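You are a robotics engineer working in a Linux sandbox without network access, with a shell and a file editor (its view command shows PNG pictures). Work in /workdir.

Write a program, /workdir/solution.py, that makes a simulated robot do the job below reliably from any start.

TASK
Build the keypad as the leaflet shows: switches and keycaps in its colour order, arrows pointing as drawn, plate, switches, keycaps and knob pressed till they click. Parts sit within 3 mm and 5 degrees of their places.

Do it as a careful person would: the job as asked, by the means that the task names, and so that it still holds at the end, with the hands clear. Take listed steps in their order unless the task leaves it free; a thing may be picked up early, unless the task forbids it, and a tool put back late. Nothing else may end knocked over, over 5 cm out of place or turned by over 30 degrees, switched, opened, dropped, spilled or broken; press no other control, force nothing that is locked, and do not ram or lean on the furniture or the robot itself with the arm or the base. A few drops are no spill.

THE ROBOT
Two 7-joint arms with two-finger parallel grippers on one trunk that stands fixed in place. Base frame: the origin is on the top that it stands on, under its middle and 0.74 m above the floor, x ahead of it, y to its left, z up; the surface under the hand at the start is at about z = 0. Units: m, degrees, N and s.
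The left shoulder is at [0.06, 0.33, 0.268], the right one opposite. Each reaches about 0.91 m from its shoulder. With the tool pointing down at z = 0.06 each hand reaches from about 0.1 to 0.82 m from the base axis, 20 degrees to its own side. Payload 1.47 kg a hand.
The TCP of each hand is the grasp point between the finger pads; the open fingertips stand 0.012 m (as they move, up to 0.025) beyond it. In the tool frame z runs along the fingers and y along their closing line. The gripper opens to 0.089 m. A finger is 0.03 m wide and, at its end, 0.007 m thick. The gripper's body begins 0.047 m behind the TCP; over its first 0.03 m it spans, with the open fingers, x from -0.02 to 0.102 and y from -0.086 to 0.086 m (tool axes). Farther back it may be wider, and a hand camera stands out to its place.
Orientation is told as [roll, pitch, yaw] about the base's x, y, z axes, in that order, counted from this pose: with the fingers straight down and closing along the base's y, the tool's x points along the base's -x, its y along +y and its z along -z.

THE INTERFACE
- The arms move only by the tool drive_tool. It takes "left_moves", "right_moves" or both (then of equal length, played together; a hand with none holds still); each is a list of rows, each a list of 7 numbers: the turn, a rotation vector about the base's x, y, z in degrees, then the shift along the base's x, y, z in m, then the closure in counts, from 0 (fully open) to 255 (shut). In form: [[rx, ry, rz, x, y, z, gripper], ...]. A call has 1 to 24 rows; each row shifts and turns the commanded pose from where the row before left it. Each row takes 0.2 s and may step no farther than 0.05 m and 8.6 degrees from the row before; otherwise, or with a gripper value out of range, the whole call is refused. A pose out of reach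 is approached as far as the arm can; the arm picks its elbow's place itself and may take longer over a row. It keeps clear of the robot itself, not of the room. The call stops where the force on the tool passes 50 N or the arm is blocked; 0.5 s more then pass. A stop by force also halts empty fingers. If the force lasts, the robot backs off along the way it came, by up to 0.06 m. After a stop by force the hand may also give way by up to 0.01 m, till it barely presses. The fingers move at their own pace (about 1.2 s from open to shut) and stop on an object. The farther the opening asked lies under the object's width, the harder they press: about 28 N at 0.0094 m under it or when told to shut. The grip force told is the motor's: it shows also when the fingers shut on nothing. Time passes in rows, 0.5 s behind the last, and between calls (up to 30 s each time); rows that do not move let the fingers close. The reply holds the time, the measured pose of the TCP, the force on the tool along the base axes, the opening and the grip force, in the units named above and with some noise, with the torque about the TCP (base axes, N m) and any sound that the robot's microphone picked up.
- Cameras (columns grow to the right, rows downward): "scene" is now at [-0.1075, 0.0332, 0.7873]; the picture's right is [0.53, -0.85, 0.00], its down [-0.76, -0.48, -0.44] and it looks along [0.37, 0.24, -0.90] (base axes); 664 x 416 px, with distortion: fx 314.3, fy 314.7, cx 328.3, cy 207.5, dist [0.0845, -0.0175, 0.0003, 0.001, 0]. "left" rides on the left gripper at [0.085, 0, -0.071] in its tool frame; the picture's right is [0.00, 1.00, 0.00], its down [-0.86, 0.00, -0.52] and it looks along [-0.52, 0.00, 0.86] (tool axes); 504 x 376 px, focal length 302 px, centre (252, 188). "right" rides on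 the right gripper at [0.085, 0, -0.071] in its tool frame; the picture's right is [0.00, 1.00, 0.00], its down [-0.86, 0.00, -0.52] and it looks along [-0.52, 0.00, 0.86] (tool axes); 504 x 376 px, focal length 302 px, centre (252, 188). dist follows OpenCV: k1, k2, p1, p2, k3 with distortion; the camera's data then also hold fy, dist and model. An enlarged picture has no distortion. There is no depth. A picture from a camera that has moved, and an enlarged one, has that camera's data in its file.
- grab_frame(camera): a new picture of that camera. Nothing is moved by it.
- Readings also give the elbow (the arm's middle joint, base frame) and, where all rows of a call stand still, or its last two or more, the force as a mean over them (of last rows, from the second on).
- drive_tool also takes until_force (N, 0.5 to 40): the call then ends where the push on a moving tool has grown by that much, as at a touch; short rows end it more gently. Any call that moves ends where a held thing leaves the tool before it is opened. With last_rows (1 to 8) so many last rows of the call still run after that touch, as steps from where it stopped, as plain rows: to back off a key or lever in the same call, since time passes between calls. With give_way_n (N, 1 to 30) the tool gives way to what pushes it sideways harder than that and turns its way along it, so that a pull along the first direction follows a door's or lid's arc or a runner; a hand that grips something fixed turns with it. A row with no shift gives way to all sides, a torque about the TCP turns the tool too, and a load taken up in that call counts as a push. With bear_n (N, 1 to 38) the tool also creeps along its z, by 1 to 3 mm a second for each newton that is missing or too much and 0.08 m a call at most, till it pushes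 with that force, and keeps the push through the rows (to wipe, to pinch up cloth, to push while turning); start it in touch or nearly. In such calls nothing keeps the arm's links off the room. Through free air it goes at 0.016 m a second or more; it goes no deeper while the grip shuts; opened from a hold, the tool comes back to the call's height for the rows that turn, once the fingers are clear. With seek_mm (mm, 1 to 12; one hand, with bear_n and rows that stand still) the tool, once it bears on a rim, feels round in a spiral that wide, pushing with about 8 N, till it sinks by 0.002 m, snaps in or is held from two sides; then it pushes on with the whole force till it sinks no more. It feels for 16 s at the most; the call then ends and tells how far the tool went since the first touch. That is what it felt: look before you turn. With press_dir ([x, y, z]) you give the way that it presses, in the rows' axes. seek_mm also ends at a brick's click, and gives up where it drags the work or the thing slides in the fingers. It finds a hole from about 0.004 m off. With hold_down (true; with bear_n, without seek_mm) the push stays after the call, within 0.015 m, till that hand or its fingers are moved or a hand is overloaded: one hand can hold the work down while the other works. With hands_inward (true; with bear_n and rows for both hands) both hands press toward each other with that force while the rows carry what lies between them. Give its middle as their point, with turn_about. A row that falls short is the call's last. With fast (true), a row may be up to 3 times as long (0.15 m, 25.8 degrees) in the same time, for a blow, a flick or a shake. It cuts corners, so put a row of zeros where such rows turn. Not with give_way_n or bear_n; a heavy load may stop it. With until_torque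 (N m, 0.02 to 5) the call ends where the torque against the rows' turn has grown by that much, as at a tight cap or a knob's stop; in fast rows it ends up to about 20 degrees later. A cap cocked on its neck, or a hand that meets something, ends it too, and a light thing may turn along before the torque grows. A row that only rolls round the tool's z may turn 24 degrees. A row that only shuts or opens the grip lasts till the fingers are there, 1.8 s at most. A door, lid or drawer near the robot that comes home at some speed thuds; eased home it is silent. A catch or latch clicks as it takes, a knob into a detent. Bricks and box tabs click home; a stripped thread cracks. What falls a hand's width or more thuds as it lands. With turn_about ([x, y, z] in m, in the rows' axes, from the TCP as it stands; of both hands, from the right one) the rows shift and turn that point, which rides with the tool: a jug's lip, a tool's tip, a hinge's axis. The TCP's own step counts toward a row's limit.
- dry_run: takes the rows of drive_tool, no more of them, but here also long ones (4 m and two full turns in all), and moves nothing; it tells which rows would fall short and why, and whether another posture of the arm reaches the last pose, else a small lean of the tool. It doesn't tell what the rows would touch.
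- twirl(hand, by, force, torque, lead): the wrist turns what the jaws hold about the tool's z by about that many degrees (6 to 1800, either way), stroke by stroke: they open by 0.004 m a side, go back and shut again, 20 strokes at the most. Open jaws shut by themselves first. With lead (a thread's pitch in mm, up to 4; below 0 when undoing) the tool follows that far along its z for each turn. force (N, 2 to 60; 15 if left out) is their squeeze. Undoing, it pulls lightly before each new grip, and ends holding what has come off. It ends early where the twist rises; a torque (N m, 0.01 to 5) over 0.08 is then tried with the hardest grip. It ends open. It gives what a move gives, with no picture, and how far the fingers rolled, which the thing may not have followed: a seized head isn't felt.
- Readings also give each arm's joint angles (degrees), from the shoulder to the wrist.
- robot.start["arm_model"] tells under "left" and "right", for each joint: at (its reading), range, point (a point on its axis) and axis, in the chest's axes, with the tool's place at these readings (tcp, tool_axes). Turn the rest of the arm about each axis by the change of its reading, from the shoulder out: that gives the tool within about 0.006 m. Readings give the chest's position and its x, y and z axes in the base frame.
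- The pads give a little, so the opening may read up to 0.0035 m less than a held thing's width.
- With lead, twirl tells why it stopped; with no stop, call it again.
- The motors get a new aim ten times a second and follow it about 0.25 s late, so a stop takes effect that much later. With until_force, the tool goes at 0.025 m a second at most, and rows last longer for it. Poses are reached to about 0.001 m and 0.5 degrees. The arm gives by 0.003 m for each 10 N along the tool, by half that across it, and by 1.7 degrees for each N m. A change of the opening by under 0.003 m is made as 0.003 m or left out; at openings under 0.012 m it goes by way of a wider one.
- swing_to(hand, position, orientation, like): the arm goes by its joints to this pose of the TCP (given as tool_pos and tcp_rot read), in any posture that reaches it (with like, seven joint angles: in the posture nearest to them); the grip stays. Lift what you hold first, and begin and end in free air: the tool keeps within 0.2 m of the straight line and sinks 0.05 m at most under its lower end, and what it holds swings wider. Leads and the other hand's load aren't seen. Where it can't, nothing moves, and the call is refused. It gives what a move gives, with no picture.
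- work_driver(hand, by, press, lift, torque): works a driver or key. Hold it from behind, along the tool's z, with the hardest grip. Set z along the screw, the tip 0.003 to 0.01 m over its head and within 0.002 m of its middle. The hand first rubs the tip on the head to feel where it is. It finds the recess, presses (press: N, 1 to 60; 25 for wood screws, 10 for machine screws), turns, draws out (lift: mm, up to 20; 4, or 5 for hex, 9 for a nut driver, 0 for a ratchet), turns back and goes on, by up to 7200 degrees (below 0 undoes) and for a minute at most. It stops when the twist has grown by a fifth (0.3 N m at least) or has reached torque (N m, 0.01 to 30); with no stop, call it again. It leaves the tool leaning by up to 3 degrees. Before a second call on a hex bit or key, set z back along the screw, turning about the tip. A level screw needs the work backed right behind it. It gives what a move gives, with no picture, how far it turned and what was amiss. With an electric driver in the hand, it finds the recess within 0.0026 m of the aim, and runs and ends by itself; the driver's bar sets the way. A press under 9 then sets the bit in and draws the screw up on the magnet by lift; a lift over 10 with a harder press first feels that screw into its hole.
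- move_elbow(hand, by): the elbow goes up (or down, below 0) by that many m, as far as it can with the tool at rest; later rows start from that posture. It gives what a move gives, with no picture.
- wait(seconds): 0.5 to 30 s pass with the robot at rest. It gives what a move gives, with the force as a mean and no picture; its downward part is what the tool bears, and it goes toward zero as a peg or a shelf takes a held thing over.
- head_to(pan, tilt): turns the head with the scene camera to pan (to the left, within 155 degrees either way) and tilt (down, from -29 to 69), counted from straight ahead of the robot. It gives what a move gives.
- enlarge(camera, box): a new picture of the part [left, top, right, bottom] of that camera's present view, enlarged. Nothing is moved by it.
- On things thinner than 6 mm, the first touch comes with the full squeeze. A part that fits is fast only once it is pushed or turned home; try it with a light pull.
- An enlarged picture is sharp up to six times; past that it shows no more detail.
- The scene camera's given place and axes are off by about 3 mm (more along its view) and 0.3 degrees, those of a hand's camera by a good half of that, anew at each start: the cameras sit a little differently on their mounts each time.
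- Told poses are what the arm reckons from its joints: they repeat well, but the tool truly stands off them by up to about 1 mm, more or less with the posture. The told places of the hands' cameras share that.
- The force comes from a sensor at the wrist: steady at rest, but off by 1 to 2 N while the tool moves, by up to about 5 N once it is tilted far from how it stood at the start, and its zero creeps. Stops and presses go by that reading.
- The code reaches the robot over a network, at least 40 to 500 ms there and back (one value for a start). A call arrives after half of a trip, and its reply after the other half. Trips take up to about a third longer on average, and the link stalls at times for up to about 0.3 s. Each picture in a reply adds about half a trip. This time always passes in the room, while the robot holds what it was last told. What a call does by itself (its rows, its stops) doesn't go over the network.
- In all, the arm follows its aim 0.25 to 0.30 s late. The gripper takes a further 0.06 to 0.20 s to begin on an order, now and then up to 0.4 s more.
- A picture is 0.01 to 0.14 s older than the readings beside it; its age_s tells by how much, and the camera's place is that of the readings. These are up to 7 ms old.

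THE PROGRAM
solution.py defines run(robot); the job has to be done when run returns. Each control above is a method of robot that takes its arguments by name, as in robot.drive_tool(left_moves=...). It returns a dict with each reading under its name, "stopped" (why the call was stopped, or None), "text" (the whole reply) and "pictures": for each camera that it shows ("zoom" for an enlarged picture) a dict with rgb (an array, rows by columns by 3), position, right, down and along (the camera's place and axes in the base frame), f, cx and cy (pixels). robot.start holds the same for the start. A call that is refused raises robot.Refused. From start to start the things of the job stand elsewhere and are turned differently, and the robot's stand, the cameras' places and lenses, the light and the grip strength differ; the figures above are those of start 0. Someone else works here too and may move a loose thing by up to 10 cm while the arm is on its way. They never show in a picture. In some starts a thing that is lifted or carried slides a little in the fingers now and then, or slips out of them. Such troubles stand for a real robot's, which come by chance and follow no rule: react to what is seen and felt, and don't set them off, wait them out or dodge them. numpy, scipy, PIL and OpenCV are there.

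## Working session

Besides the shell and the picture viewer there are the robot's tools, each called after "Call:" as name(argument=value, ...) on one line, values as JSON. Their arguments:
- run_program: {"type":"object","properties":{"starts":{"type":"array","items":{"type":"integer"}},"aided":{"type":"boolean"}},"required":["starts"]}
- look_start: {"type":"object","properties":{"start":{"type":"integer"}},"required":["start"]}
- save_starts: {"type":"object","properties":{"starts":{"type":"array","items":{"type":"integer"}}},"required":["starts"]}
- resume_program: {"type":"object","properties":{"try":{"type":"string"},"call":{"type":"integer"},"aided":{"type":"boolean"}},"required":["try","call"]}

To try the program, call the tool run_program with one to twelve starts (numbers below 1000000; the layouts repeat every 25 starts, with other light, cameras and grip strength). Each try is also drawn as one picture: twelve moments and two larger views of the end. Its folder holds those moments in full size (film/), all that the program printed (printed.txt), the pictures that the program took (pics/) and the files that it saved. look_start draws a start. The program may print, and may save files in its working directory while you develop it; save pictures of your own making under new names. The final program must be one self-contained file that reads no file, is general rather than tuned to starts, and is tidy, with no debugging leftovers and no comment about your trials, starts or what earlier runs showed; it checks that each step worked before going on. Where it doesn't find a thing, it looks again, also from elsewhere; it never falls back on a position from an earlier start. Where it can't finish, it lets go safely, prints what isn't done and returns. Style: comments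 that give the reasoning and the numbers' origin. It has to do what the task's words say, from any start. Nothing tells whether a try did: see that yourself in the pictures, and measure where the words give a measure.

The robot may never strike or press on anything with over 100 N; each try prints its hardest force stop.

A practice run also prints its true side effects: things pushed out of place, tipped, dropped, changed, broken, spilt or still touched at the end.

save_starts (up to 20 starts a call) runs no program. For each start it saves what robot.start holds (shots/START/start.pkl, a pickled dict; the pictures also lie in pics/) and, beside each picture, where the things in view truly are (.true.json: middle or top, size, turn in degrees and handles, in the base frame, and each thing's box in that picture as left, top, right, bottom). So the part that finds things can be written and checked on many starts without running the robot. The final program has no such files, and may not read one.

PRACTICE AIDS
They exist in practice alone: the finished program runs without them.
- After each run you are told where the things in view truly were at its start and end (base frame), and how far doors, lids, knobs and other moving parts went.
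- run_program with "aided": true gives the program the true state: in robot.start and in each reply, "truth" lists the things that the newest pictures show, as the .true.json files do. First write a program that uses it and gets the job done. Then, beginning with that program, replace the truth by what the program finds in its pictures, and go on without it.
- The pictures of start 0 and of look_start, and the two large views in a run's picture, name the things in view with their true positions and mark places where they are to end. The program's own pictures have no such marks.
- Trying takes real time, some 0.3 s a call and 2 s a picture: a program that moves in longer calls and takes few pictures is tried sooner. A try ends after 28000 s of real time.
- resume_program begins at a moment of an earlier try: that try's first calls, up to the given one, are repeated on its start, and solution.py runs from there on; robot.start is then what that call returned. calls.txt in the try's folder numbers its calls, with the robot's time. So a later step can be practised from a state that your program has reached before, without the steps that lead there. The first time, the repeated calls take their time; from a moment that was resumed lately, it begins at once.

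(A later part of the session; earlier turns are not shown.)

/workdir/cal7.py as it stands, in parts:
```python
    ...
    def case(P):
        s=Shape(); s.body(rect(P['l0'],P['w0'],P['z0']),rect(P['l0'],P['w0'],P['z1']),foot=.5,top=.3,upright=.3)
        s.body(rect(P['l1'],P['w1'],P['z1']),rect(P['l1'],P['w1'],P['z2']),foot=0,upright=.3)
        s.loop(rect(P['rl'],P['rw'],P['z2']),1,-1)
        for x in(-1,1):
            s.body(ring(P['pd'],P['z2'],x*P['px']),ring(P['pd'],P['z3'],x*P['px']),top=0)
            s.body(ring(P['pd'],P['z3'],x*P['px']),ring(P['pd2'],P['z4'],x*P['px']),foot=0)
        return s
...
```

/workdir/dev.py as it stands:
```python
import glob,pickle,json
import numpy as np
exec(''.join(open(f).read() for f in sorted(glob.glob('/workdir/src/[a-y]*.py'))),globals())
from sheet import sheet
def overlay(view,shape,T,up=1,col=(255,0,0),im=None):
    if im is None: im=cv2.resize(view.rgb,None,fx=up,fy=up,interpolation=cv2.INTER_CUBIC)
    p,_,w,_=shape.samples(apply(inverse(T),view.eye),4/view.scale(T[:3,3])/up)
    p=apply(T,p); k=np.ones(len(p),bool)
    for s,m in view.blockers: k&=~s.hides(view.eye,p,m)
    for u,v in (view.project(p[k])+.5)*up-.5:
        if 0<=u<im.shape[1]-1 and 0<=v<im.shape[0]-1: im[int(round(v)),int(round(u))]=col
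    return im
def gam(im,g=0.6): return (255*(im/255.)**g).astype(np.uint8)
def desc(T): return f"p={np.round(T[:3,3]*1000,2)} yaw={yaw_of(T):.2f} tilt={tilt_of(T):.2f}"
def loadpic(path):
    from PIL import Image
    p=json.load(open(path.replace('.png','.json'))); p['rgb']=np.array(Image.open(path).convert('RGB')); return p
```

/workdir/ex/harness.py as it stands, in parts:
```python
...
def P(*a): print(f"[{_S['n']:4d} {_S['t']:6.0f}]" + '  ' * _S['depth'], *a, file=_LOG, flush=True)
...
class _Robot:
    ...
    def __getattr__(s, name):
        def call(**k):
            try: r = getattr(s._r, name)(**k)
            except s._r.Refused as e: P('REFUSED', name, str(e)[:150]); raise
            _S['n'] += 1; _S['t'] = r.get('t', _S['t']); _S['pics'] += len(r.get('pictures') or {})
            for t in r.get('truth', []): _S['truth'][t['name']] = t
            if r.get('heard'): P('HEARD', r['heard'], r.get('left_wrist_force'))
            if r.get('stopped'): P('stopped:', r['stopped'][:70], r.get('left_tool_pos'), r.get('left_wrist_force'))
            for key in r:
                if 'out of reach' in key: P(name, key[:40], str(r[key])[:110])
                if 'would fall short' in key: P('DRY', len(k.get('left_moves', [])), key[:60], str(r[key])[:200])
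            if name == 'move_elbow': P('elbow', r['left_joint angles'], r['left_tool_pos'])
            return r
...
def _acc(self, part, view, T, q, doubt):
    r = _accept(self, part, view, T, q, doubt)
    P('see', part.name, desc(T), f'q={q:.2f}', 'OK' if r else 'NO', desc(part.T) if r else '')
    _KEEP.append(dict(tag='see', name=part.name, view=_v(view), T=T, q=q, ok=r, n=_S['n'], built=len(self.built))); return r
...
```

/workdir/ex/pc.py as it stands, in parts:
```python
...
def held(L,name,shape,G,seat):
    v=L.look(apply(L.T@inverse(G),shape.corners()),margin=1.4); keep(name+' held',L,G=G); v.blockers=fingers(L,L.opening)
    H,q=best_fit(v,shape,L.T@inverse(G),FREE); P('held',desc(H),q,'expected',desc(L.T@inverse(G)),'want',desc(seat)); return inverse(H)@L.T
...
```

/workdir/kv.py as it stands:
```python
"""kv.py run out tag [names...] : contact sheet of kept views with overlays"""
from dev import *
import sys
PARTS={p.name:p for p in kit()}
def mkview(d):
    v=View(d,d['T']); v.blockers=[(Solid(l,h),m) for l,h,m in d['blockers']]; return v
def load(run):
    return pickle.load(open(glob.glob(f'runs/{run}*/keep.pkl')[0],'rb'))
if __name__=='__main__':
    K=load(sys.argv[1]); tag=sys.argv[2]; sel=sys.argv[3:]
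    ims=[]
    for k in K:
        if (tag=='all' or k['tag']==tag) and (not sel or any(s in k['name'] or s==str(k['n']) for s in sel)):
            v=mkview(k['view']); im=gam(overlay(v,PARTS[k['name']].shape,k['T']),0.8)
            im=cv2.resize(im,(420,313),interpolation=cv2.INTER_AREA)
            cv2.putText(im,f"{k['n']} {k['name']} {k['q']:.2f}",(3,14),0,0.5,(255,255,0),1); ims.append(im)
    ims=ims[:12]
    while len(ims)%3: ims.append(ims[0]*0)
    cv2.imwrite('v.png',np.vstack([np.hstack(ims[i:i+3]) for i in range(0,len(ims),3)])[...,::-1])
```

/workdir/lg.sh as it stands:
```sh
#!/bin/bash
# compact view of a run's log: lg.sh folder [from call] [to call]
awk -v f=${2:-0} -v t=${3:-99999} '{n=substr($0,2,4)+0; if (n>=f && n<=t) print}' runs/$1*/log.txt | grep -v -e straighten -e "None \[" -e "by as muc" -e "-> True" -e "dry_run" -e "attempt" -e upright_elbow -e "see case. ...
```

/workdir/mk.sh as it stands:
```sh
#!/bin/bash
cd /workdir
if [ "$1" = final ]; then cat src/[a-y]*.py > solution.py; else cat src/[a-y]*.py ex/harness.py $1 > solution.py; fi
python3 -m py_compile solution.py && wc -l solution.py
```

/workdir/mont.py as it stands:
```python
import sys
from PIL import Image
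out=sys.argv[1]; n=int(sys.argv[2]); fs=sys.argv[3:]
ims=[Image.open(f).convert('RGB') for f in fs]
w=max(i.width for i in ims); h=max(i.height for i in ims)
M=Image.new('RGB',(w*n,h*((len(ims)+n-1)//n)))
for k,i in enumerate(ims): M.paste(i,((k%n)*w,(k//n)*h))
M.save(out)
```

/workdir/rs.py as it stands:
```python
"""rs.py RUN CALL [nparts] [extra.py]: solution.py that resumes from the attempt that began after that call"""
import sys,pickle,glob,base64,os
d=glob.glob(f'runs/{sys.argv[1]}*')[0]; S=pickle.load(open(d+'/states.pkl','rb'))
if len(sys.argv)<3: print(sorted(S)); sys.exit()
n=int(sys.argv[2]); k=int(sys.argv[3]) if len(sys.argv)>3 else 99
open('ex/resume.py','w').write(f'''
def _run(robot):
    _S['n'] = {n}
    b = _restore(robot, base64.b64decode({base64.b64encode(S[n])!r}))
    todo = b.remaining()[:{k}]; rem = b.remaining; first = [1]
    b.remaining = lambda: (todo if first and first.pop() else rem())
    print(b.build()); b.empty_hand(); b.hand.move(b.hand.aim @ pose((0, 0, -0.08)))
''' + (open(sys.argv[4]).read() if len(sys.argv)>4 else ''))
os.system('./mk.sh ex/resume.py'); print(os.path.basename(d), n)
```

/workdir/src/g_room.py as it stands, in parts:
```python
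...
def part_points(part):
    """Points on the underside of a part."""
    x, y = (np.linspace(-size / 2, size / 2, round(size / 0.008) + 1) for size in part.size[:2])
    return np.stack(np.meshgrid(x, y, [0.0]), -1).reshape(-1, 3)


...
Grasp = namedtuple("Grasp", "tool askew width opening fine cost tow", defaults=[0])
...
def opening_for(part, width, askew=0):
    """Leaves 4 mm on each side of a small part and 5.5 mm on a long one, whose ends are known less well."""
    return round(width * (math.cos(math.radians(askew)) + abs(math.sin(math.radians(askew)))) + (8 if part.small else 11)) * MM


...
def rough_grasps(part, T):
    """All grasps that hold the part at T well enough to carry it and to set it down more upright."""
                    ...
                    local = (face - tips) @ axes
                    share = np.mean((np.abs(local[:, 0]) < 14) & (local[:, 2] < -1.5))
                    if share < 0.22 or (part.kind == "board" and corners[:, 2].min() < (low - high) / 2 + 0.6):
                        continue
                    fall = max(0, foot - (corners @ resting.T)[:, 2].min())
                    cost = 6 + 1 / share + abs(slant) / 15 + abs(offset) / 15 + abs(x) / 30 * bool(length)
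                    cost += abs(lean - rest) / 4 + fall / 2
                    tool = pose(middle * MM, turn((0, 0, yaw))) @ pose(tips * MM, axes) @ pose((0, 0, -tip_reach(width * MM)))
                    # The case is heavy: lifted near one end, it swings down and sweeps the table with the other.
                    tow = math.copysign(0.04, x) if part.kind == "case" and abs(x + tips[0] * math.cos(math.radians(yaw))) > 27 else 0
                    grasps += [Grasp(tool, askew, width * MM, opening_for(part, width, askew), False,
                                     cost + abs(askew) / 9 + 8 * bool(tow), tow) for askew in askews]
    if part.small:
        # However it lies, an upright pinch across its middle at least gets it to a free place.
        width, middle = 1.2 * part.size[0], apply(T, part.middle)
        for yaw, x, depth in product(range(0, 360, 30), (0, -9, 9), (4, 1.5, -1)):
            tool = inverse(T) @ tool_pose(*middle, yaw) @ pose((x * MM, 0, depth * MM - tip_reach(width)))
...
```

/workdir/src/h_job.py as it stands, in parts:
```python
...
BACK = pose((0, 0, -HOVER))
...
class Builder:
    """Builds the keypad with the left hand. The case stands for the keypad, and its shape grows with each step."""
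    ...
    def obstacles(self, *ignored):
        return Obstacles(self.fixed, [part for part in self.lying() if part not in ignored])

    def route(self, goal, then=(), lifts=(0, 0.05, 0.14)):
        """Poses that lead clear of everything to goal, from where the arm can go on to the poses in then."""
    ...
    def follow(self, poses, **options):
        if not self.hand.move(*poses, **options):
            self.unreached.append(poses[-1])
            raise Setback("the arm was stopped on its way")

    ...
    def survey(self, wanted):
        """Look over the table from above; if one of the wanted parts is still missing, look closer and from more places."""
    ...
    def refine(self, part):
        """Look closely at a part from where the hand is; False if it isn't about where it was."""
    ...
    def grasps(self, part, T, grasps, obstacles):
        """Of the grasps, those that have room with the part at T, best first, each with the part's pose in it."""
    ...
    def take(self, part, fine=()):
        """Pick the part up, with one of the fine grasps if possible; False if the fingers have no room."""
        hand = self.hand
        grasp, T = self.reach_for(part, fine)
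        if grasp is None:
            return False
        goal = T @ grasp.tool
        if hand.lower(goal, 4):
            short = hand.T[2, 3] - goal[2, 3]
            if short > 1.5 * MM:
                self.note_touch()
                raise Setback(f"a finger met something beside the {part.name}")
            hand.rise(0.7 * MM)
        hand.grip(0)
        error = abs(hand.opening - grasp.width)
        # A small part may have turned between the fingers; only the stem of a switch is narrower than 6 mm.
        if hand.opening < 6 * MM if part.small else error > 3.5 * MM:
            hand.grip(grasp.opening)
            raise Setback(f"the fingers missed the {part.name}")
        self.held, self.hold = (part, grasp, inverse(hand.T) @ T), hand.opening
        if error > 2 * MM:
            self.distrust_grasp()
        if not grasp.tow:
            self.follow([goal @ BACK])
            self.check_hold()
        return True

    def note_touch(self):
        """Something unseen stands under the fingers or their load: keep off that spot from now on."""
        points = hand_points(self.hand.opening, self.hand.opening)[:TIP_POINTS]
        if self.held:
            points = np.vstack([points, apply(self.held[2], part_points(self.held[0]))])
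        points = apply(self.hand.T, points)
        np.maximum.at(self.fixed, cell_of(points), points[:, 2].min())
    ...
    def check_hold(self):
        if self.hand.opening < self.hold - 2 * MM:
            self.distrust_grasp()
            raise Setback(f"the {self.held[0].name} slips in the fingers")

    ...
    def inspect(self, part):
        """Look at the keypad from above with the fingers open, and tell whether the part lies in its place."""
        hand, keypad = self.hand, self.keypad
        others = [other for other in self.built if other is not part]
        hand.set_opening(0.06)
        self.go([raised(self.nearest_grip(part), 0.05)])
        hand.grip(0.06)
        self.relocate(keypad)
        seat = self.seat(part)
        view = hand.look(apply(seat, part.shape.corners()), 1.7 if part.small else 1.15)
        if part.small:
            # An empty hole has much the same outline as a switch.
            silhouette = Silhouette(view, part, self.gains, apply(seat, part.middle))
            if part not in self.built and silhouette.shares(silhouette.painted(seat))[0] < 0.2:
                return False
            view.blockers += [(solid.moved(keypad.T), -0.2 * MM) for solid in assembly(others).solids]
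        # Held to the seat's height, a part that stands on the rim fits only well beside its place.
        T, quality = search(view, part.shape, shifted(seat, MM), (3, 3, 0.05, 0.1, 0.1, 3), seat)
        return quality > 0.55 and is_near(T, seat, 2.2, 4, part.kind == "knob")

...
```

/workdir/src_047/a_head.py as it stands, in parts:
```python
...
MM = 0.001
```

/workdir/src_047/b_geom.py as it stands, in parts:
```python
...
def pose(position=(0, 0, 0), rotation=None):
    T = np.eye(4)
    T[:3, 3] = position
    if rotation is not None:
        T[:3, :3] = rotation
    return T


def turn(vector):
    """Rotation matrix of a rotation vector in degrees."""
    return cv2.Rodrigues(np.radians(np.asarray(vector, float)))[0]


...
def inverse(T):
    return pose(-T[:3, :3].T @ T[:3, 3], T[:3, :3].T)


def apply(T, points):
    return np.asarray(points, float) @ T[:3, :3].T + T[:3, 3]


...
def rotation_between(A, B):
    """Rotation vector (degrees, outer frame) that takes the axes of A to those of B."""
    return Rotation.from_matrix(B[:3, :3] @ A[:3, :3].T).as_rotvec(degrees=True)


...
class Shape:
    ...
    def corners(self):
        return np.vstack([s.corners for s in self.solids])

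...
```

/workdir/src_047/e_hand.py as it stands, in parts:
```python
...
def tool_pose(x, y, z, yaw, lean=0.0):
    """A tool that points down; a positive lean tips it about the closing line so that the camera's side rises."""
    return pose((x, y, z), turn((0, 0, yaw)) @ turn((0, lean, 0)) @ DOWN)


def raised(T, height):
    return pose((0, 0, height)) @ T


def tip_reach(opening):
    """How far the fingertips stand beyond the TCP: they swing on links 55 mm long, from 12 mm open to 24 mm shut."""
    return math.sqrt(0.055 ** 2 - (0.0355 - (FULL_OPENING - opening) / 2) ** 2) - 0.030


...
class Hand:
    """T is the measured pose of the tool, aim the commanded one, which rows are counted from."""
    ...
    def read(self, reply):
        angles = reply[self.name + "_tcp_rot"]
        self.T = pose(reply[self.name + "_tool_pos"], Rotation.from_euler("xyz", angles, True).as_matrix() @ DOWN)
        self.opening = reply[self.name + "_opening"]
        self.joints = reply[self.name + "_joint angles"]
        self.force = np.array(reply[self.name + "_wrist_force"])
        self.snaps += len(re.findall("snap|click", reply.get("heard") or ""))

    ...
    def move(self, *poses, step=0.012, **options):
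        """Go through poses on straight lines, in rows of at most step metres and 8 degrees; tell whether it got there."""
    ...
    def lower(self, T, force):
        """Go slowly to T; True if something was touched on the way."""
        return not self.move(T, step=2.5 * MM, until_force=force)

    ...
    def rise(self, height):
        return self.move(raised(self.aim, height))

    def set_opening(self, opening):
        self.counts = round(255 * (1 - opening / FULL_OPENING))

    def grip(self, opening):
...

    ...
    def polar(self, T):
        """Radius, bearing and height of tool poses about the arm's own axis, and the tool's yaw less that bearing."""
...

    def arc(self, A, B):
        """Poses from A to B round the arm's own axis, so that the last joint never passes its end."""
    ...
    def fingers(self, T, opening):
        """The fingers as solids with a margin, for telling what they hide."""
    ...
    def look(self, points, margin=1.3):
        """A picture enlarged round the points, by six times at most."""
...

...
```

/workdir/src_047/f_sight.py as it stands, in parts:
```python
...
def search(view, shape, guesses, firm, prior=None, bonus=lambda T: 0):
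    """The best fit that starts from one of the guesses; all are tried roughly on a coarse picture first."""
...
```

Call:
resume_program(try="047_start34", call=4)

```text
start 34: the program ran to its end; ended at 188 s after 137 calls; force stops 0; side effects: none; picture: runs/048_start34/film.png
truly, at the start (base frame, m): keypad case middle [0.15, 0.261, 0.01], turned 89.0 degrees; keypad board middle [0.196, -0.148, 0.02], turned 28.0 degrees; switch plate middle [0.299, -0.101, 0.017], turned -97.0 degrees; red key switch middle [0.095, 0.099, 0.008], turned -120.0 degrees; blue key switch middle [0.268, 0.36, 0.008], turned -170.0 degrees; brown key switch middle [0.32, 0.264, 0.014], turned -65.0 degrees; yellow key switch middle [0.431, 0.077, 0.008], turned 64.0 degrees; green keycap middle [0.136, -0.052, 0.006], turned -161.0 degrees; orange keycap middle [0.373, 0.019, 0.006], turned 86.0 degrees; purple keycap middle [0.526, 0.352, 0.006], turned -40.0 degrees; teal keycap middle [0.382, 0.12, 0.006], turned -166.0 degrees; volume knob middle [0.14, 0.061, 0.008], turned 72.0 degrees; leaflet middle [0.596, 0.106, 0.133], turned -91.0 degrees; plate holder middle [0.299, -0.101, 0.007], turned -97.0 degrees; phone case pack middle [0.798, -0.134, 0.248], turned -90.0 degrees; switch holder middle [0.318, 0.239, 0.003], turned -91.0 degrees
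truly, at the end (base frame, m): keypad case middle [0.315, 0.077, 0.01], turned 85.0 degrees; keypad board middle [0.316, 0.077, 0.022], turned 85.0 degrees; switch plate middle [0.315, 0.077, 0.019], turned 85.0 degrees; red key switch middle [0.095, 0.099, 0.008], turned -120.0 degrees; blue key switch middle [0.268, 0.36, 0.008], turned -170.0 degrees; brown key switch middle [0.32, 0.264, 0.014], turned -65.0 degrees; yellow key switch middle [0.431, 0.077, 0.008], turned 64.0 degrees; green keycap middle [0.136, -0.052, 0.006], turned -161.0 degrees; orange keycap middle [0.373, 0.019, 0.006], turned 86.0 degrees; purple keycap middle [0.526, 0.352, 0.006], turned -40.0 degrees; teal keycap middle [0.382, 0.12, 0.006], turned -166.0 degrees; volume knob middle [0.14, 0.061, 0.008], turned 72.0 degrees; switch holder middle [0.318, 0.239, 0.003], turned -91.0 degrees; plate holder middle [0.299, -0.101, 0.007], turned -97.0 degrees; leaflet middle [0.596, 0.106, 0.133], turned -91.0 degrees; clear dome middle [0.395, -0.603, 0.026], turned -90.0 degrees
None
```

```bash
cd /workdir; ./lg.sh 048_start34 36 90 | grep -v -e DRY | cut -c1-130; ls runs/048_start34; grep -h "in hand" runs/04[67]*/log.txt | awk '{for(i=1;i<=NF;i++) if ($i ~ /^q=/) {q=substr($i,3)+0; if (q<0.6) print}}' | sed 's/  */ /g' | cut -c1-150
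```

```text
36 see blue switch (268.1,360.9,8.9 y-80.3 t1.1) q=0.87 OK
37 see purple keycap (524.8,351.9,-0.6 y-40.4 t0.2) q=0.88 OK
37 shift case
37 take case
54 grasp G(fine=False askew=0 c=10.6 (-10.3,0.0,28.2 y0.0 t153.0)) world (150.4,251.9,28.2 y88.5 t153.0)
56 gripped 49.9
57 put_aside
58 in hand case q=0.09 deg [-0.1 -0.1 -0. ] mm [ 0.99 -0.38 -0.25] freez=0.71 op=49.9
67 -> False 
67 orient
71 see case (317.1,75.7,0.1 y88.1 t0.0) q=0.86 OK
77 see case (317.9,75.2,-0.2 y88.1 t0.0) q=0.77 OK
78 -> None (317.8,75.2,0.0 y88.1 t0.0)
78 take board [2]
82 see board (196.7,-145.8,9.8 y28.5 t9.4) q=0.88 OK
84 grasp G(fine=True askew=0 c=0.0 (32.0,0.0,29.8 y0.0 t180.0)) world (224.2,-135.6,42.2 y137.0 t170.6)
86 gripped 8.9
87 insert
calls.txt
film
film.png
keep.pkl
log.txt
pics
printed.txt
solution.py
states.pkl
[ 212 287] in hand brown switch q=0.28 tool-nominal deg [-0.2 -0.1 -0.1] mm [ 0.08 0.1 -0.41] freez=0.28 op=19.9
[ 288 465] in hand red switch q=0.31 tool-nominal deg [-0.2 -0.2 0.1] mm [ 0.59 -0.92 -0.83] freez=0.58 op=16.0
[ 417 642] in hand brown switch q=0.22 tool-nominal deg [-0.1 -0. -0. ] mm [ 0.11 -0.78 0.5 ] freez=1.61 op=16.0
[ 588 876] in hand green keycap q=0.54 tool-nominal deg [-0.1 -0. -0.2] mm [ 1.02 0.1 -0.09] freez=0.29 op=17.3
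[ 692 1069] in hand green keycap q=0.28 tool-nominal deg [0.1 0. 0.1] mm [0.65 0.43 0.79] freez=1.63 op=18.0
[ 959 1470] in hand teal keycap q=0.31 tool-nominal deg [ 0. 0.1 -0. ] mm [ 0.01 0.21 -0.3 ] freez=0.53 op=11.2
[1020 1583] in hand teal keycap q=0.52 tool-nominal deg [-0.1 -0.3 0.2] mm [ 0.32 -1. 0.74] freez=0.59 op=18.4
[ 51 76] in hand case q=0.14 tool-nominal deg [-0.2 0. 0.1] mm [-0.49 -0.41 -0.97] freez=2.17 op=49.9
[ 525 721] in hand green keycap q=0.28 tool-nominal deg [ 0.1 -0.1 -0.3] mm [ 0.73 -0.34 0.71] freez=4.83 op=18.0
[ 574 1050] in hand purple keycap q=0.57 tool-nominal deg [ 1.7 -0.3 0.1] mm [ 0.83 -0.16 0.93] freez=0.17 op=18.1
```

```bash
cd /workdir && python3 kv.py 048_start34 held case; awk '{n=substr($0,2,4)+0; if (n>=38 && n<=67) print}' runs/048_start34/log.txt | cut -c1-200 | sed 's/  */ /g'
```

```text
[ 38 50] DRY 24 left hand would fall short row 23, 24 (row 23: the arm would meet the robot's body; short by 0.013 m and 0.0 degrees; no clear posture reaches the last pose from here; it do
[ 39 50] DRY 24 left hand would fall short row 23, 24 (row 23: the arm would meet the robot's body; short by 0.013 m and 0.0 degrees; no clear posture reaches the last pose from here; it do
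[ 40 50] DRY 24 left hand would fall short row 23, 24 (row 23: the arm would meet the robot's body; short by 0.013 m and 0.0 degrees; no clear posture reaches the last pose from here; it do
[ 41 50] DRY 14 left hand would fall short row 13 (row 13: the arm would meet the robot's body; short by 0.021 m and 0.0 degrees; no clear posture reaches the last pose from here; it does w
[ 42 50] DRY 24 left hand would fall short row 23, 24 (row 23: the arm would meet the robot's body; short by 0.011 m and 0.0 degrees; no clear posture reaches the last pose from here; it do
[ 43 50] DRY 21 left hand would fall short row 20 (row 20: the arm would meet the robot's body; short by 0.011 m and 0.0 degrees; no clear posture reaches the last pose from here; it does w
[ 48 64] see case (150.4,262.2,-0.1 y88.5 t0.1) q=0.91 OK (150.4,262.0,0.0 y88.5 t0.0)
[ 52 66] see case (150.6,262.2,-0.0 y88.5 t0.1) q=0.92 OK (150.6,262.2,0.0 y88.5 t0.0)
[ 54 68] grasp G(fine=False askew=0 c=10.6 (-10.3,0.0,28.2 y0.0 t153.0)) world (150.4,251.9,28.2 y88.5 t153.0) j [56.5, -32.8, 11.6, 174.6, -6.4, 62.1, -22.1]
[ 56 74] gripped 49.9
[ 57 76] -> True 
[ 57 76] put_aside
[ 58 76] in hand case q=0.09 tool-nominal deg [-0.1 -0.1 -0. ] mm [ 0.99 -0.38 -0.25] freez=0.71 op=49.9
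[ 61 80] stopped: stopped in row 11 (left hand): the force on the tool changed by as muc [0.2182, 0.0852, 0.0525] [-0.1, -0.1, -6.1]
[ 65 88] stopped: stopped in row 20 (left hand): the force on the tool changed by as muc [0.3171, 0.0656, 0.0295] [-0.4, 0.0, -5.3]
[ 67 90] -> False 
[ 67 90] attempt board
[ 67 90] straighten_arm
[ 67 90] -> None [45.8, 15.0, 10.7, 126.0, -20.1, 63.4, -22.2]
[ 67 90] orient
```

View /workdir/v.png

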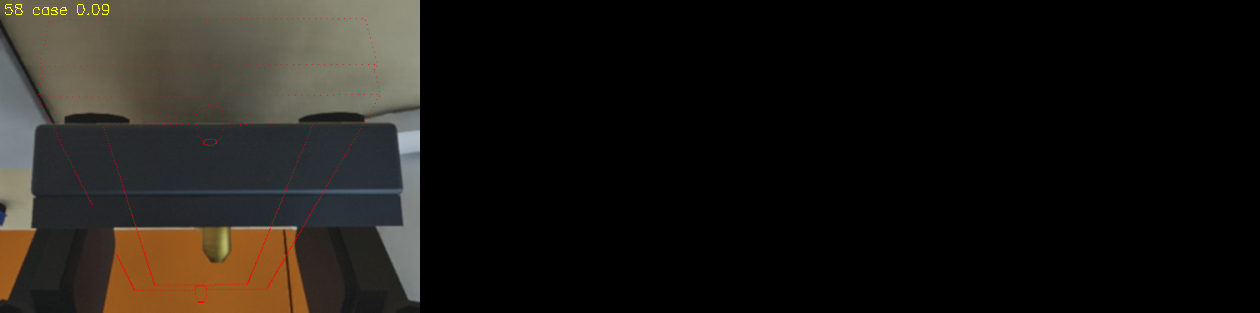

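```bash
cd /workdir && cat > ex/c1.py <<'E'

def _run(robot):
    right = Hand(robot, "right"); right.rise(0.04)
    right.move(*right.arc(right.aim, tool_pose(0.3, -0.5, 0.34, right.polar(right.T)[3] - 35)), step=0.04)
    b = Builder(robot); hand = b.hand; hand.rise(0.03); case = b.keypad
    b.survey([case])
    allg = rough_grasps(case, case.T)
    def lean(g): return math.degrees(math.atan2(g.tool[0, 2], -g.tool[2, 2]))
    for want_lean, want_x in ((0, 0), (0, 25), (0, -25), (0, 45), (0, -45), (10, 0), (10, 20), (-10, -20), (19, 0), (19, 15), (19, -15), (27, 0), (27, 10), (27, -10)):
        gs = [g._replace(tow=0) for g in allg if abs(lean(g) - want_lean) < 2 and abs(apply(g.tool, (0, 0, tip_reach(g.width)))[0] / MM - want_x) < 3.5]
        opts = b.grasps(case, case.T, gs, b.obstacles(case))
        for g, T in opts:
            poses = b.route(T @ g.tool @ BACK, [T @ g.tool])
            if poses: break
        else:
            P('EXP none', want_lean, want_x); continue
        hand.set_opening(g.opening); b.follow(poses, step=0.04); hand.grip(g.opening); b.refine(case)
        goal = case.T @ g.tool; b.follow([goal @ BACK]); hand.lower(goal, 4)
        r0 = robot.wait(seconds=0.5); hand.grip(0)
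        inside = inverse(hand.T) @ case.T
        b.follow([raised(goal, 0.025)]); r = robot.wait(seconds=1.5)
        view = hand.look(apply(hand.T @ inside, case.shape.corners()), 1.3)
        tip = apply(hand.T, (0, 0, tip_reach(0.05)))
        guesses = [pose(tip, turn(a * case.T[:3, 1])) @ pose(-tip) @ hand.T @ inside for a in range(-24, 25, 3)]
        T, q = search(view, case.shape, guesses, (3, 3, 3, 3, 6, 3))
        P('EXP', want_lean, want_x, 'tip', np.round(apply(g.tool, (0, 0, tip_reach(g.width))) / MM, 1), 'F', np.round(np.subtract(r['left_wrist_force'], r0['left_wrist_force']), 1),
          'M', np.round(np.subtract(r['left_moment'], r0['left_moment']) @ case.T[:3, :3], 3), 'grip', r['left_gripper_force'], f'q={q:.2f}', 'pivot', np.round(rotation_between(hand.T @ inside, T) @ case.T[:3, :3], 1))
        hand.lower(raised(goal, 0.3 * MM), 12); hand.grip(g.opening); hand.move(hand.aim @ BACK); b.refine(case)
E
./mk.sh ex/c1.py
```

```text
2062 solution.py
```

Call:
run_program(starts=[31])

```text
start 31: the program ran to its end; ended at 393 s after 251 calls; force stops 0; side effects: none; picture: runs/049_start31/film.png
truly, at the start (base frame, m): keypad case middle [0.307, 0.144, 0.01], turned 26.0 degrees; keypad board middle [0.193, 0.291, 0.016], turned -91.0 degrees; switch plate middle [0.22, -0.01, 0.017], turned -90.0 degrees; red key switch middle [0.315, 0.238, 0.008], turned 158.0 degrees; yellow key switch middle [0.072, 0.159, 0.008], turned -42.0 degrees; green keycap middle [0.238, 0.285, 0.012], turned 13.0 degrees; orange keycap middle [0.222, 0.323, 0.012], turned 169.0 degrees; purple keycap middle [0.202, 0.186, 0.006], turned 0.0 degrees; teal keycap middle [0.117, 0.233, 0.006], turned -111.0 degrees; volume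 knob middle [0.093, 0.102, 0.008], turned -86.0 degrees; leaflet middle [0.5, 0.187, 0.133], turned -88.0 degrees; switch holder middle [0.268, 0.348, 0.003], turned -93.0 degrees; phone case pack middle [0.698, -0.034, 0.248], turned -90.0 degrees; holder pack middle [0.7, -0.034, 0.488], turned -90.0 degrees; plate holder middle [0.22, -0.01, 0.007], turned -90.0 degrees; earphone pack middle [0.687, -0.187, 0.248], turned -90.0 degrees
truly, at the end (base frame, m): keypad case middle [0.304, 0.15, 0.01], turned 26.0 degrees; keypad board middle [0.193, 0.291, 0.016], turned -91.0 degrees; switch plate middle [0.22, -0.01, 0.017], turned -90.0 degrees; red key switch middle [0.315, 0.238, 0.008], turned 158.0 degrees; blue key switch middle [0.259, 0.352, 0.014], turned 34.0 degrees; yellow key switch middle [0.072, 0.159, 0.008], turned -42.0 degrees; green keycap middle [0.238, 0.285, 0.012], turned 13.0 degrees; orange keycap middle [0.222, 0.323, 0.012], turned 169.0 degrees; purple keycap middle [0.202, 0.186, 0.006], turned 0.0 degrees; teal keycap middle [0.117, 0.233, 0.006], turned -111.0 degrees; volume knob middle [0.093, 0.102, 0.008], turned -86.0 degrees; plate holder middle [0.22, -0.01, 0.007], turned -90.0 degrees; switch holder middle [0.268, 0.348, 0.003], turned -93.0 degrees; leaflet middle [0.5, 0.187, 0.133], turned -88.0 degrees; clear dome middle [0.295, -0.503, 0.026], turned -90.0 degrees; scrap tray middle [0.26, -0.19, 0.013], turned -90.0 degrees
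```

```bash
cd /workdir && grep -e EXP -e Traceback -e Error runs/049_start31/log.txt | sed 's/  */ /g'
```

```text
[ 52 91] EXP 0 0 tip [3. 0. 2.1] F [-0.2 0. -5.9] M [-0.022 -0.045 -0.01 ] grip 28.0 q=0.95 pivot [ 0. -0.1 -0. ]
[ 67 114] EXP 0 25 tip [22. 0. 2.1] F [-0.1 -0.3 -5.6] M [ 0.037 -0.152 -0.01 ] grip 27.8 q=0.94 pivot [ 0.1 -0.1 0. ]
[ 82 136] EXP 0 -25 tip [-22. 0. 2.1] F [-0.1 0.1 -6.1] M [-0.01 0.116 0. ] grip 27.4 q=0.91 pivot [-0.2 -0.1 -0.1]
[ 97 158] EXP 0 45 tip [45. 0. 2.1] F [-0.5 -0.1 -6.3] M [-0.023 -0.345 0.01 ] grip 27.5 q=0.94 pivot [-0. 0.2 -0. ]
[ 112 181] EXP 0 -45 tip [-45. 0. 2.1] F [ 0. 0. -5.7] M [0.006 0.264 0. ] grip 27.8 q=0.87 pivot [ 0. -0.4 -0.1]
[ 127 203] EXP 10 0 tip [0.6 0. 4.6] F [-0.5 0. -6.2] M [-0.031 -0.063 -0.01 ] grip 27.7 q=0.91 pivot [ 0.1 -0.1 -0.1]
[ 142 225] EXP 10 20 tip [22.7 0. 4. ] F [-0.1 0.4 -6.3] M [-0.053 -0.108 0. ] grip 27.5 q=0.96 pivot [ 0. -0.1 -0.1]
[ 157 248] EXP -10 -20 tip [-22.7 0. 4. ] F [ 0.2 0. -6.4] M [ 0.012 0.161 -0.01 ] grip 27.4 q=0.95 pivot [ 0.3 -0.1 0.1]
[ 172 270] EXP 19 0 tip [0.4 0. 7. ] F [-0.4 -0.3 -6.3] M [ 0.014 -0.063 0.01 ] grip 27.3 q=0.88 pivot [ 0.1 -0. 0. ]
[ 187 293] EXP 19 15 tip [15.2 0. 7. ] F [-0.1 0.1 -6.2] M [-0.031 -0.063 0. ] grip 27.7 q=0.89 pivot [ 0.1 -0. -0.1]
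[ 202 316] EXP 19 -15 tip [-18.2 0. 6.6] F [ 0. 0. -6.1] M [-0.005 0.148 0. ] grip 27.8 q=0.90 pivot [-0. 0. -0.1]
[ 217 339] EXP 27 0 tip [0. 0. 8.1] F [-0.2 -0.3 -5.9] M [0.031 0.018 0.01 ] grip 27.6 q=0.82 pivot [-0.1 -0.1 -0. ]
[ 232 363] EXP 27 10 tip [11.1 0. 8.4] F [ 0. 0.1 -5.9] M [-0.013 -0.005 -0.01 ] grip 27.5 q=0.82 pivot [ 0.1 -0. -0. ]
[ 247 386] EXP 27 -10 tip [-9.3 0. 8. ] F [-0.3 -0.2 -5.8] M [-0.01 0.071 -0.01 ] grip 27.9 q=0.86 pivot [ 0. 0. -0.1]
```

```bash
cd /workdir && cat > solution.py <<'E'
import numpy as np
def run(robot):
    f=open('log.txt','w')
    r=robot.wait(seconds=0.5); print(r['left_tool_pos'], r['left_wrist_force'], r['left_moment'], r['left_gripper_force'], file=f)
    d=np.array([0,-0.454,0.891])*0.004
    for i in range(11):
        r=robot.drive_tool(left_moves=[[0,0,0,*map(float,d),255],[0,0,0,0,0,0,255],[0,0,0,0,0,0,255]])
        print(r['left_tool_pos'], r['left_wrist_force'], r['left_moment'], r['left_opening'], r['left_gripper_force'], file=f)
        if i in (0,3,6,10): robot.grab_frame(camera='left'); robot.enlarge(camera='scene', box=[60,150,300,300])
E
```

```text
(no output)
```

Call:
resume_program(try="048_start34", call=56)

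```text
start 34: the program ran to its end; ended at 89 s after 20 calls; force stops 0; side effects: wkp case is still touched; picture: runs/050_start34/film.png
truly, at the start (base frame, m): keypad case middle [0.15, 0.261, 0.01], turned 89.0 degrees; keypad board middle [0.196, -0.148, 0.02], turned 28.0 degrees; switch plate middle [0.299, -0.101, 0.017], turned -97.0 degrees; red key switch middle [0.095, 0.099, 0.008], turned -120.0 degrees; blue key switch middle [0.268, 0.36, 0.008], turned -170.0 degrees; brown key switch middle [0.32, 0.264, 0.014], turned -65.0 degrees; yellow key switch middle [0.431, 0.077, 0.008], turned 64.0 degrees; green keycap middle [0.136, -0.052, 0.006], turned -161.0 degrees; orange keycap middle [0.373, 0.019, 0.006], turned 86.0 degrees; purple keycap middle [0.526, 0.352, 0.006], turned -40.0 degrees; teal keycap middle [0.382, 0.12, 0.006], turned -166.0 degrees; volume knob middle [0.14, 0.061, 0.008], turned 72.0 degrees; leaflet middle [0.596, 0.106, 0.133], turned -91.0 degrees; plate holder middle [0.299, -0.101, 0.007], turned -97.0 degrees; phone case pack middle [0.798, -0.134, 0.248], turned -90.0 degrees; switch holder middle [0.318, 0.239, 0.003], turned -91.0 degrees
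truly, at the end (base frame, m): keypad case middle [0.15, 0.242, 0.046], turned 88.0 degrees; keypad board middle [0.196, -0.148, 0.02], turned 28.0 degrees; switch plate middle [0.299, -0.101, 0.017], turned -97.0 degrees; red key switch middle [0.095, 0.099, 0.008], turned -120.0 degrees; blue key switch middle [0.268, 0.36, 0.008], turned -170.0 degrees; yellow key switch middle [0.431, 0.077, 0.008], turned 64.0 degrees; green keycap middle [0.136, -0.052, 0.006], turned -161.0 degrees; orange keycap middle [0.373, 0.019, 0.006], turned 86.0 degrees; purple keycap middle [0.526, 0.352, 0.006], turned -40.0 degrees; teal keycap middle [0.382, 0.12, 0.006], turned -166.0 degrees; volume knob middle [0.14, 0.061, 0.008], turned 72.0 degrees; switch holder middle [0.318, 0.239, 0.003], turned -91.0 degrees; clear dome middle [0.395, -0.603, 0.026], turned -90.0 degrees; camera parts holder middle [0.33, -0.645, 0.003], turned -90.0 degrees; plate holder middle [0.299, -0.101, 0.007], turned -97.0 degrees; new lens middle [0.25, -0.33, 0.012], turned -90.0 degrees
```

```bash
cd /workdir && cat runs/050_start34/log.txt; python3 mont.py v.png 4 $(ls runs/050_start34/pics/*left.png | tail -4) $(ls runs/050_start34/pics/*zoom.png | tail -4); python3 -c "
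from PIL import Image; i=Image.open('/workdir/v.png'); i.thumbnail((1600,1000)); i.save('/workdir/v.png')"
```

```text
[0.1503, 0.2508, 0.0286] [-0.5, -1.0, 0.9] [-0.21, 0.22, -0.06] 27.3
[0.1494, 0.2504, 0.0307] [0.1, 0.2, -6.0] [-0.07, 0.04, 0.03] 0.0499 28.0
[0.1497, 0.2474, 0.0362] [-0.1, -0.1, -5.9] [-0.03, 0.01, 0.02] 0.0499 28.0
[0.1497, 0.2459, 0.0398] [0.2, 0.3, -6.1] [-0.08, 0.05, 0.03] 0.0499 28.3
[0.1496, 0.2442, 0.0428] [0.0, -0.1, -6.4] [0.0, 0.02, 0.02] 0.0499 27.7
[0.1495, 0.2426, 0.0468] [0.0, 0.2, -6.2] [-0.04, 0.03, 0.02] 0.0499 27.6
[0.1493, 0.2424, 0.0487] [-0.6, 1.6, -8.7] [-0.19, 0.02, 0.07] 0.0499 27.9
[0.1501, 0.2383, 0.0536] [1.4, 0.0, -9.2] [-0.23, -0.06, -0.02] 0.0499 27.4
[0.1505, 0.237, 0.0563] [0.6, 0.0, -9.5] [-0.2, -0.07, -0.02] 0.0499 27.8
[0.1498, 0.2358, 0.0605] [0.7, 1.2, -9.5] [-0.21, -0.08, -0.05] 0.0499 27.2
[0.1502, 0.2323, 0.0649] [1.5, -1.9, -8.1] [-0.21, -0.06, -0.02] 0.0499 27.3
[0.1501, 0.2323, 0.0678] [1.0, 0.5, -8.4] [-0.07, -0.03, -0.04] 0.0499 27.3
```

View /workdir/v.png

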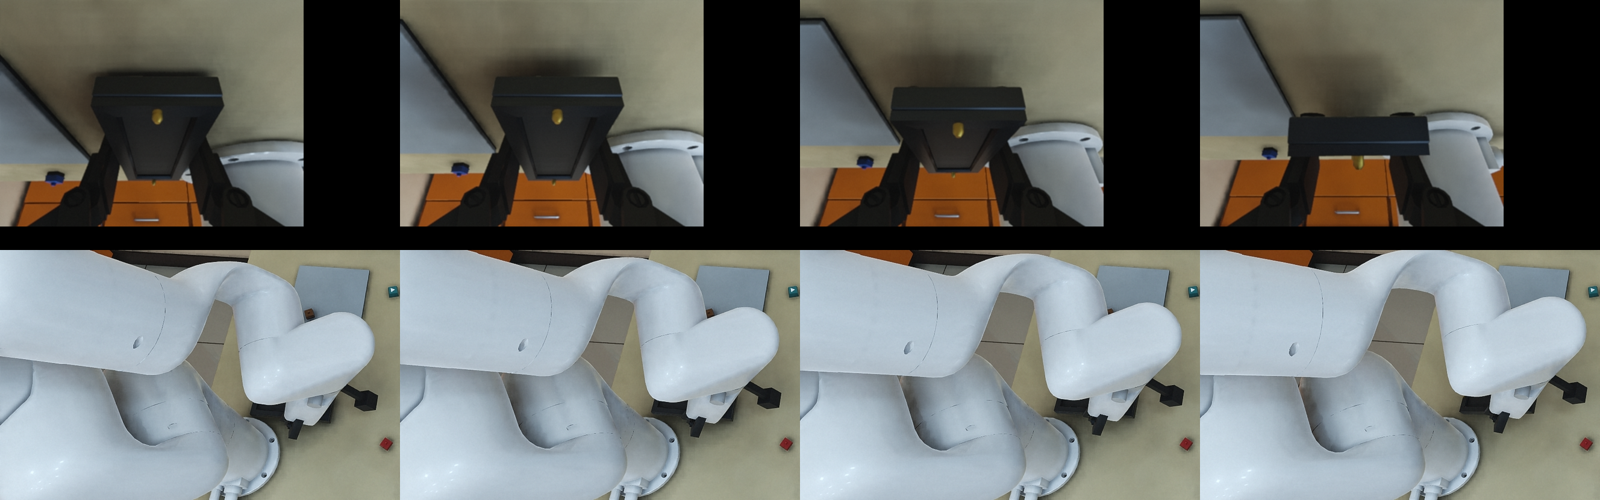

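```bash
cd /workdir && python3 - <<'E'
p='src/g_room.py'; s=open(p).read()
old=s[s.index("                    # The case is heavy: lifted"):s.index("    if part.small:\n        # However it lies")]
new='''                    # The case weighs 6 N and slanting pads hold 0.2 N m: gripped near one end, it would swing down.
                    lever = x + tips[0] * math.cos(math.radians(yaw))
                    tow = math.copysign(0.04, lever) if part.kind == "case" and abs(lever) > 30 - abs(slant) / 2 else 0
                    grasps += [Grasp(tool, askew, width * MM, opening_for(part, width, askew), False,
                                     cost + abs(askew) / 9 + 8 * bool(tow), tow) for askew in askews]
'''
s=s.replace(old,new); open(p,'w').write(s)
p='src/h_job.py'; s=open(p).read()
s=s.replace('''        if not grasp.tow:
            self.follow([goal @ BACK])
            self.check_hold()
        return True
''','''        if not grasp.tow:
            self.lift(part, goal)
        return True

    def lift(self, part, start):
        """Draw the part back along the fingers. Within 8 cm of the arm's axis it would catch on the arm's foot."""
        nearest = min(apply(part.T, part_points(part))[:, :2] - self.hand.base, key=np.linalg.norm)
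        away = pose((*nearest * max(0, 0.085 / np.linalg.norm(nearest) - 1), 0))
        self.follow([start @ pose((0, 0, -0.012)), away @ start @ pose((0, 0, -0.03)), away @ start @ BACK])
        self.check_hold()
''')
open(p,'w').write(s)
E
cat > ex/tow.py <<'E'

_rg = rough_grasps
def rough_grasps(part, T):
    gs = _rg(part, T)
    if part.kind == 'case' and _S.setdefault('tows', 0) < 2: gs = [g for g in gs if g.tow]
    return gs
_pa = Builder.put_aside
def _pa2(self):
    if self.held[1].tow: _S['tows'] += 1; P('TOW', self.held[1].tow)
    _pa(self)
Builder.put_aside = _pa2
E
python3 rs.py 047_start34 4 1 >/dev/null
```

```text
(no output)
```

Call:
resume_program(try="047_start34", call=4)

```text
start 34: the program ran to its end; ended at 148 s after 99 calls; force stops 0; side effects: none; picture: runs/051_start34/film.png
truly, at the start (base frame, m): keypad case middle [0.15, 0.261, 0.01], turned 89.0 degrees; keypad board middle [0.196, -0.148, 0.02], turned 28.0 degrees; switch plate middle [0.299, -0.101, 0.017], turned -97.0 degrees; red key switch middle [0.095, 0.099, 0.008], turned -120.0 degrees; blue key switch middle [0.268, 0.36, 0.008], turned -170.0 degrees; brown key switch middle [0.32, 0.264, 0.014], turned -65.0 degrees; yellow key switch middle [0.431, 0.077, 0.008], turned 64.0 degrees; green keycap middle [0.136, -0.052, 0.006], turned -161.0 degrees; orange keycap middle [0.373, 0.019, 0.006], turned 86.0 degrees; purple keycap middle [0.526, 0.352, 0.006], turned -40.0 degrees; teal keycap middle [0.382, 0.12, 0.006], turned -166.0 degrees; volume knob middle [0.14, 0.061, 0.008], turned 72.0 degrees; leaflet middle [0.596, 0.106, 0.133], turned -91.0 degrees; plate holder middle [0.299, -0.101, 0.007], turned -97.0 degrees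; phone case pack middle [0.798, -0.134, 0.248], turned -90.0 degrees; switch holder middle [0.318, 0.239, 0.003], turned -91.0 degrees
truly, at the end (base frame, m): keypad case middle [0.219, 0.095, 0.01], turned 89.0 degrees; keypad board middle [0.219, 0.095, 0.022], turned 89.0 degrees; switch plate middle [0.299, -0.101, 0.017], turned -97.0 degrees; red key switch middle [0.095, 0.099, 0.008], turned -120.0 degrees; blue key switch middle [0.268, 0.36, 0.008], turned -170.0 degrees; brown key switch middle [0.32, 0.264, 0.014], turned -65.0 degrees; yellow key switch middle [0.431, 0.077, 0.008], turned 64.0 degrees; green keycap middle [0.136, -0.052, 0.006], turned -161.0 degrees; orange keycap middle [0.373, 0.019, 0.006], turned 86.0 degrees; teal keycap middle [0.382, 0.12, 0.006], turned -166.0 degrees; volume knob middle [0.14, 0.061, 0.008], turned 72.0 degrees; switch holder middle [0.318, 0.239, 0.003], turned -91.0 degrees; plate holder middle [0.299, -0.101, 0.007], turned -97.0 degrees; clear dome middle [0.395, -0.603, 0.026], turned -90.0 degrees; camera parts holder middle [0.33, -0.645, 0.003], turned -90.0 degrees; new lens middle [0.25, -0.33, 0.012], turned -90.0 degrees
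None
```

```bash
cd /workdir && ./lg.sh 051_start34 37 80 | grep -v -e DRY | cut -c1-130; python3 rs.py 047_start34 4 1 ex/tow.py >/dev/null
```

```text
37 see purple keycap (524.8,352.0,-0.6 y-40.3 t0.2) q=0.90 OK
46 exam brown switch at (520.5,420.0,7.5 y0.0 t0.0) -> (515.4,416.0,6.2 y127.8 t130.1) q=0.54
46 shift case
46 take case
59 grasp G(fine=False askew=0 c=10.6 (-10.3,0.0,28.2 y0.0 t153.0)) world (150.3,252.0,28.2 y88.5 t153.0)
61 gripped 49.9
62 put_aside
63 in hand case q=0.84 deg [-0. 1. -0.] mm [-0.29 0.08 -0.06] freez=0.02 op=49.9
68 -> False 
68 orient
72 see case (218.9,95.5,0.2 y88.7 t0.0) q=0.84 OK
78 see case (220.1,95.4,0.1 y88.7 t0.0) q=0.78 OK
79 -> None (220.2,95.4,0.0 y88.7 t0.0)
79 take board [2]
```

Call:
resume_program(try="047_start34", call=4)

```text
start 34: the program ran to its end; ended at 156 s after 107 calls; force stops 0; side effects: none; picture: runs/052_start34/film.png
truly, at the start (base frame, m): keypad case middle [0.15, 0.261, 0.01], turned 89.0 degrees; keypad board middle [0.196, -0.148, 0.02], turned 28.0 degrees; switch plate middle [0.299, -0.101, 0.017], turned -97.0 degrees; red key switch middle [0.095, 0.099, 0.008], turned -120.0 degrees; blue key switch middle [0.268, 0.36, 0.008], turned -170.0 degrees; brown key switch middle [0.32, 0.264, 0.014], turned -65.0 degrees; yellow key switch middle [0.431, 0.077, 0.008], turned 64.0 degrees; green keycap middle [0.136, -0.052, 0.006], turned -161.0 degrees; orange keycap middle [0.373, 0.019, 0.006], turned 86.0 degrees; purple keycap middle [0.526, 0.352, 0.006], turned -40.0 degrees; teal keycap middle [0.382, 0.12, 0.006], turned -166.0 degrees; volume knob middle [0.14, 0.061, 0.008], turned 72.0 degrees; leaflet middle [0.596, 0.106, 0.133], turned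 -91.0 degrees; plate holder middle [0.299, -0.101, 0.007], turned -97.0 degrees; phone case pack middle [0.798, -0.134, 0.248], turned -90.0 degrees; switch holder middle [0.318, 0.239, 0.003], turned -91.0 degrees
truly, at the end (base frame, m): keypad case middle [0.218, 0.095, 0.01], turned 88.0 degrees; keypad board middle [0.219, 0.094, 0.022], turned 89.0 degrees; switch plate middle [0.299, -0.101, 0.017], turned -97.0 degrees; red key switch middle [0.095, 0.099, 0.008], turned -120.0 degrees; blue key switch middle [0.268, 0.36, 0.008], turned -170.0 degrees; brown key switch middle [0.32, 0.264, 0.014], turned -65.0 degrees; yellow key switch middle [0.431, 0.077, 0.008], turned 64.0 degrees; green keycap middle [0.136, -0.052, 0.006], turned -161.0 degrees; orange keycap middle [0.373, 0.019, 0.006], turned 86.0 degrees; teal keycap middle [0.382, 0.12, 0.006], turned -166.0 degrees; volume knob middle [0.14, 0.061, 0.008], turned 72.0 degrees; switch holder middle [0.318, 0.239, 0.003], turned -91.0 degrees; plate holder middle [0.299, -0.101, 0.007], turned -97.0 degrees; clear dome middle [0.395, -0.603, 0.026], turned -90.0 degrees; camera parts holder middle [0.33, -0.645, 0.003], turned -90.0 degrees; new lens middle [0.25, -0.33, 0.012], turned -90.0 degrees
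None
```

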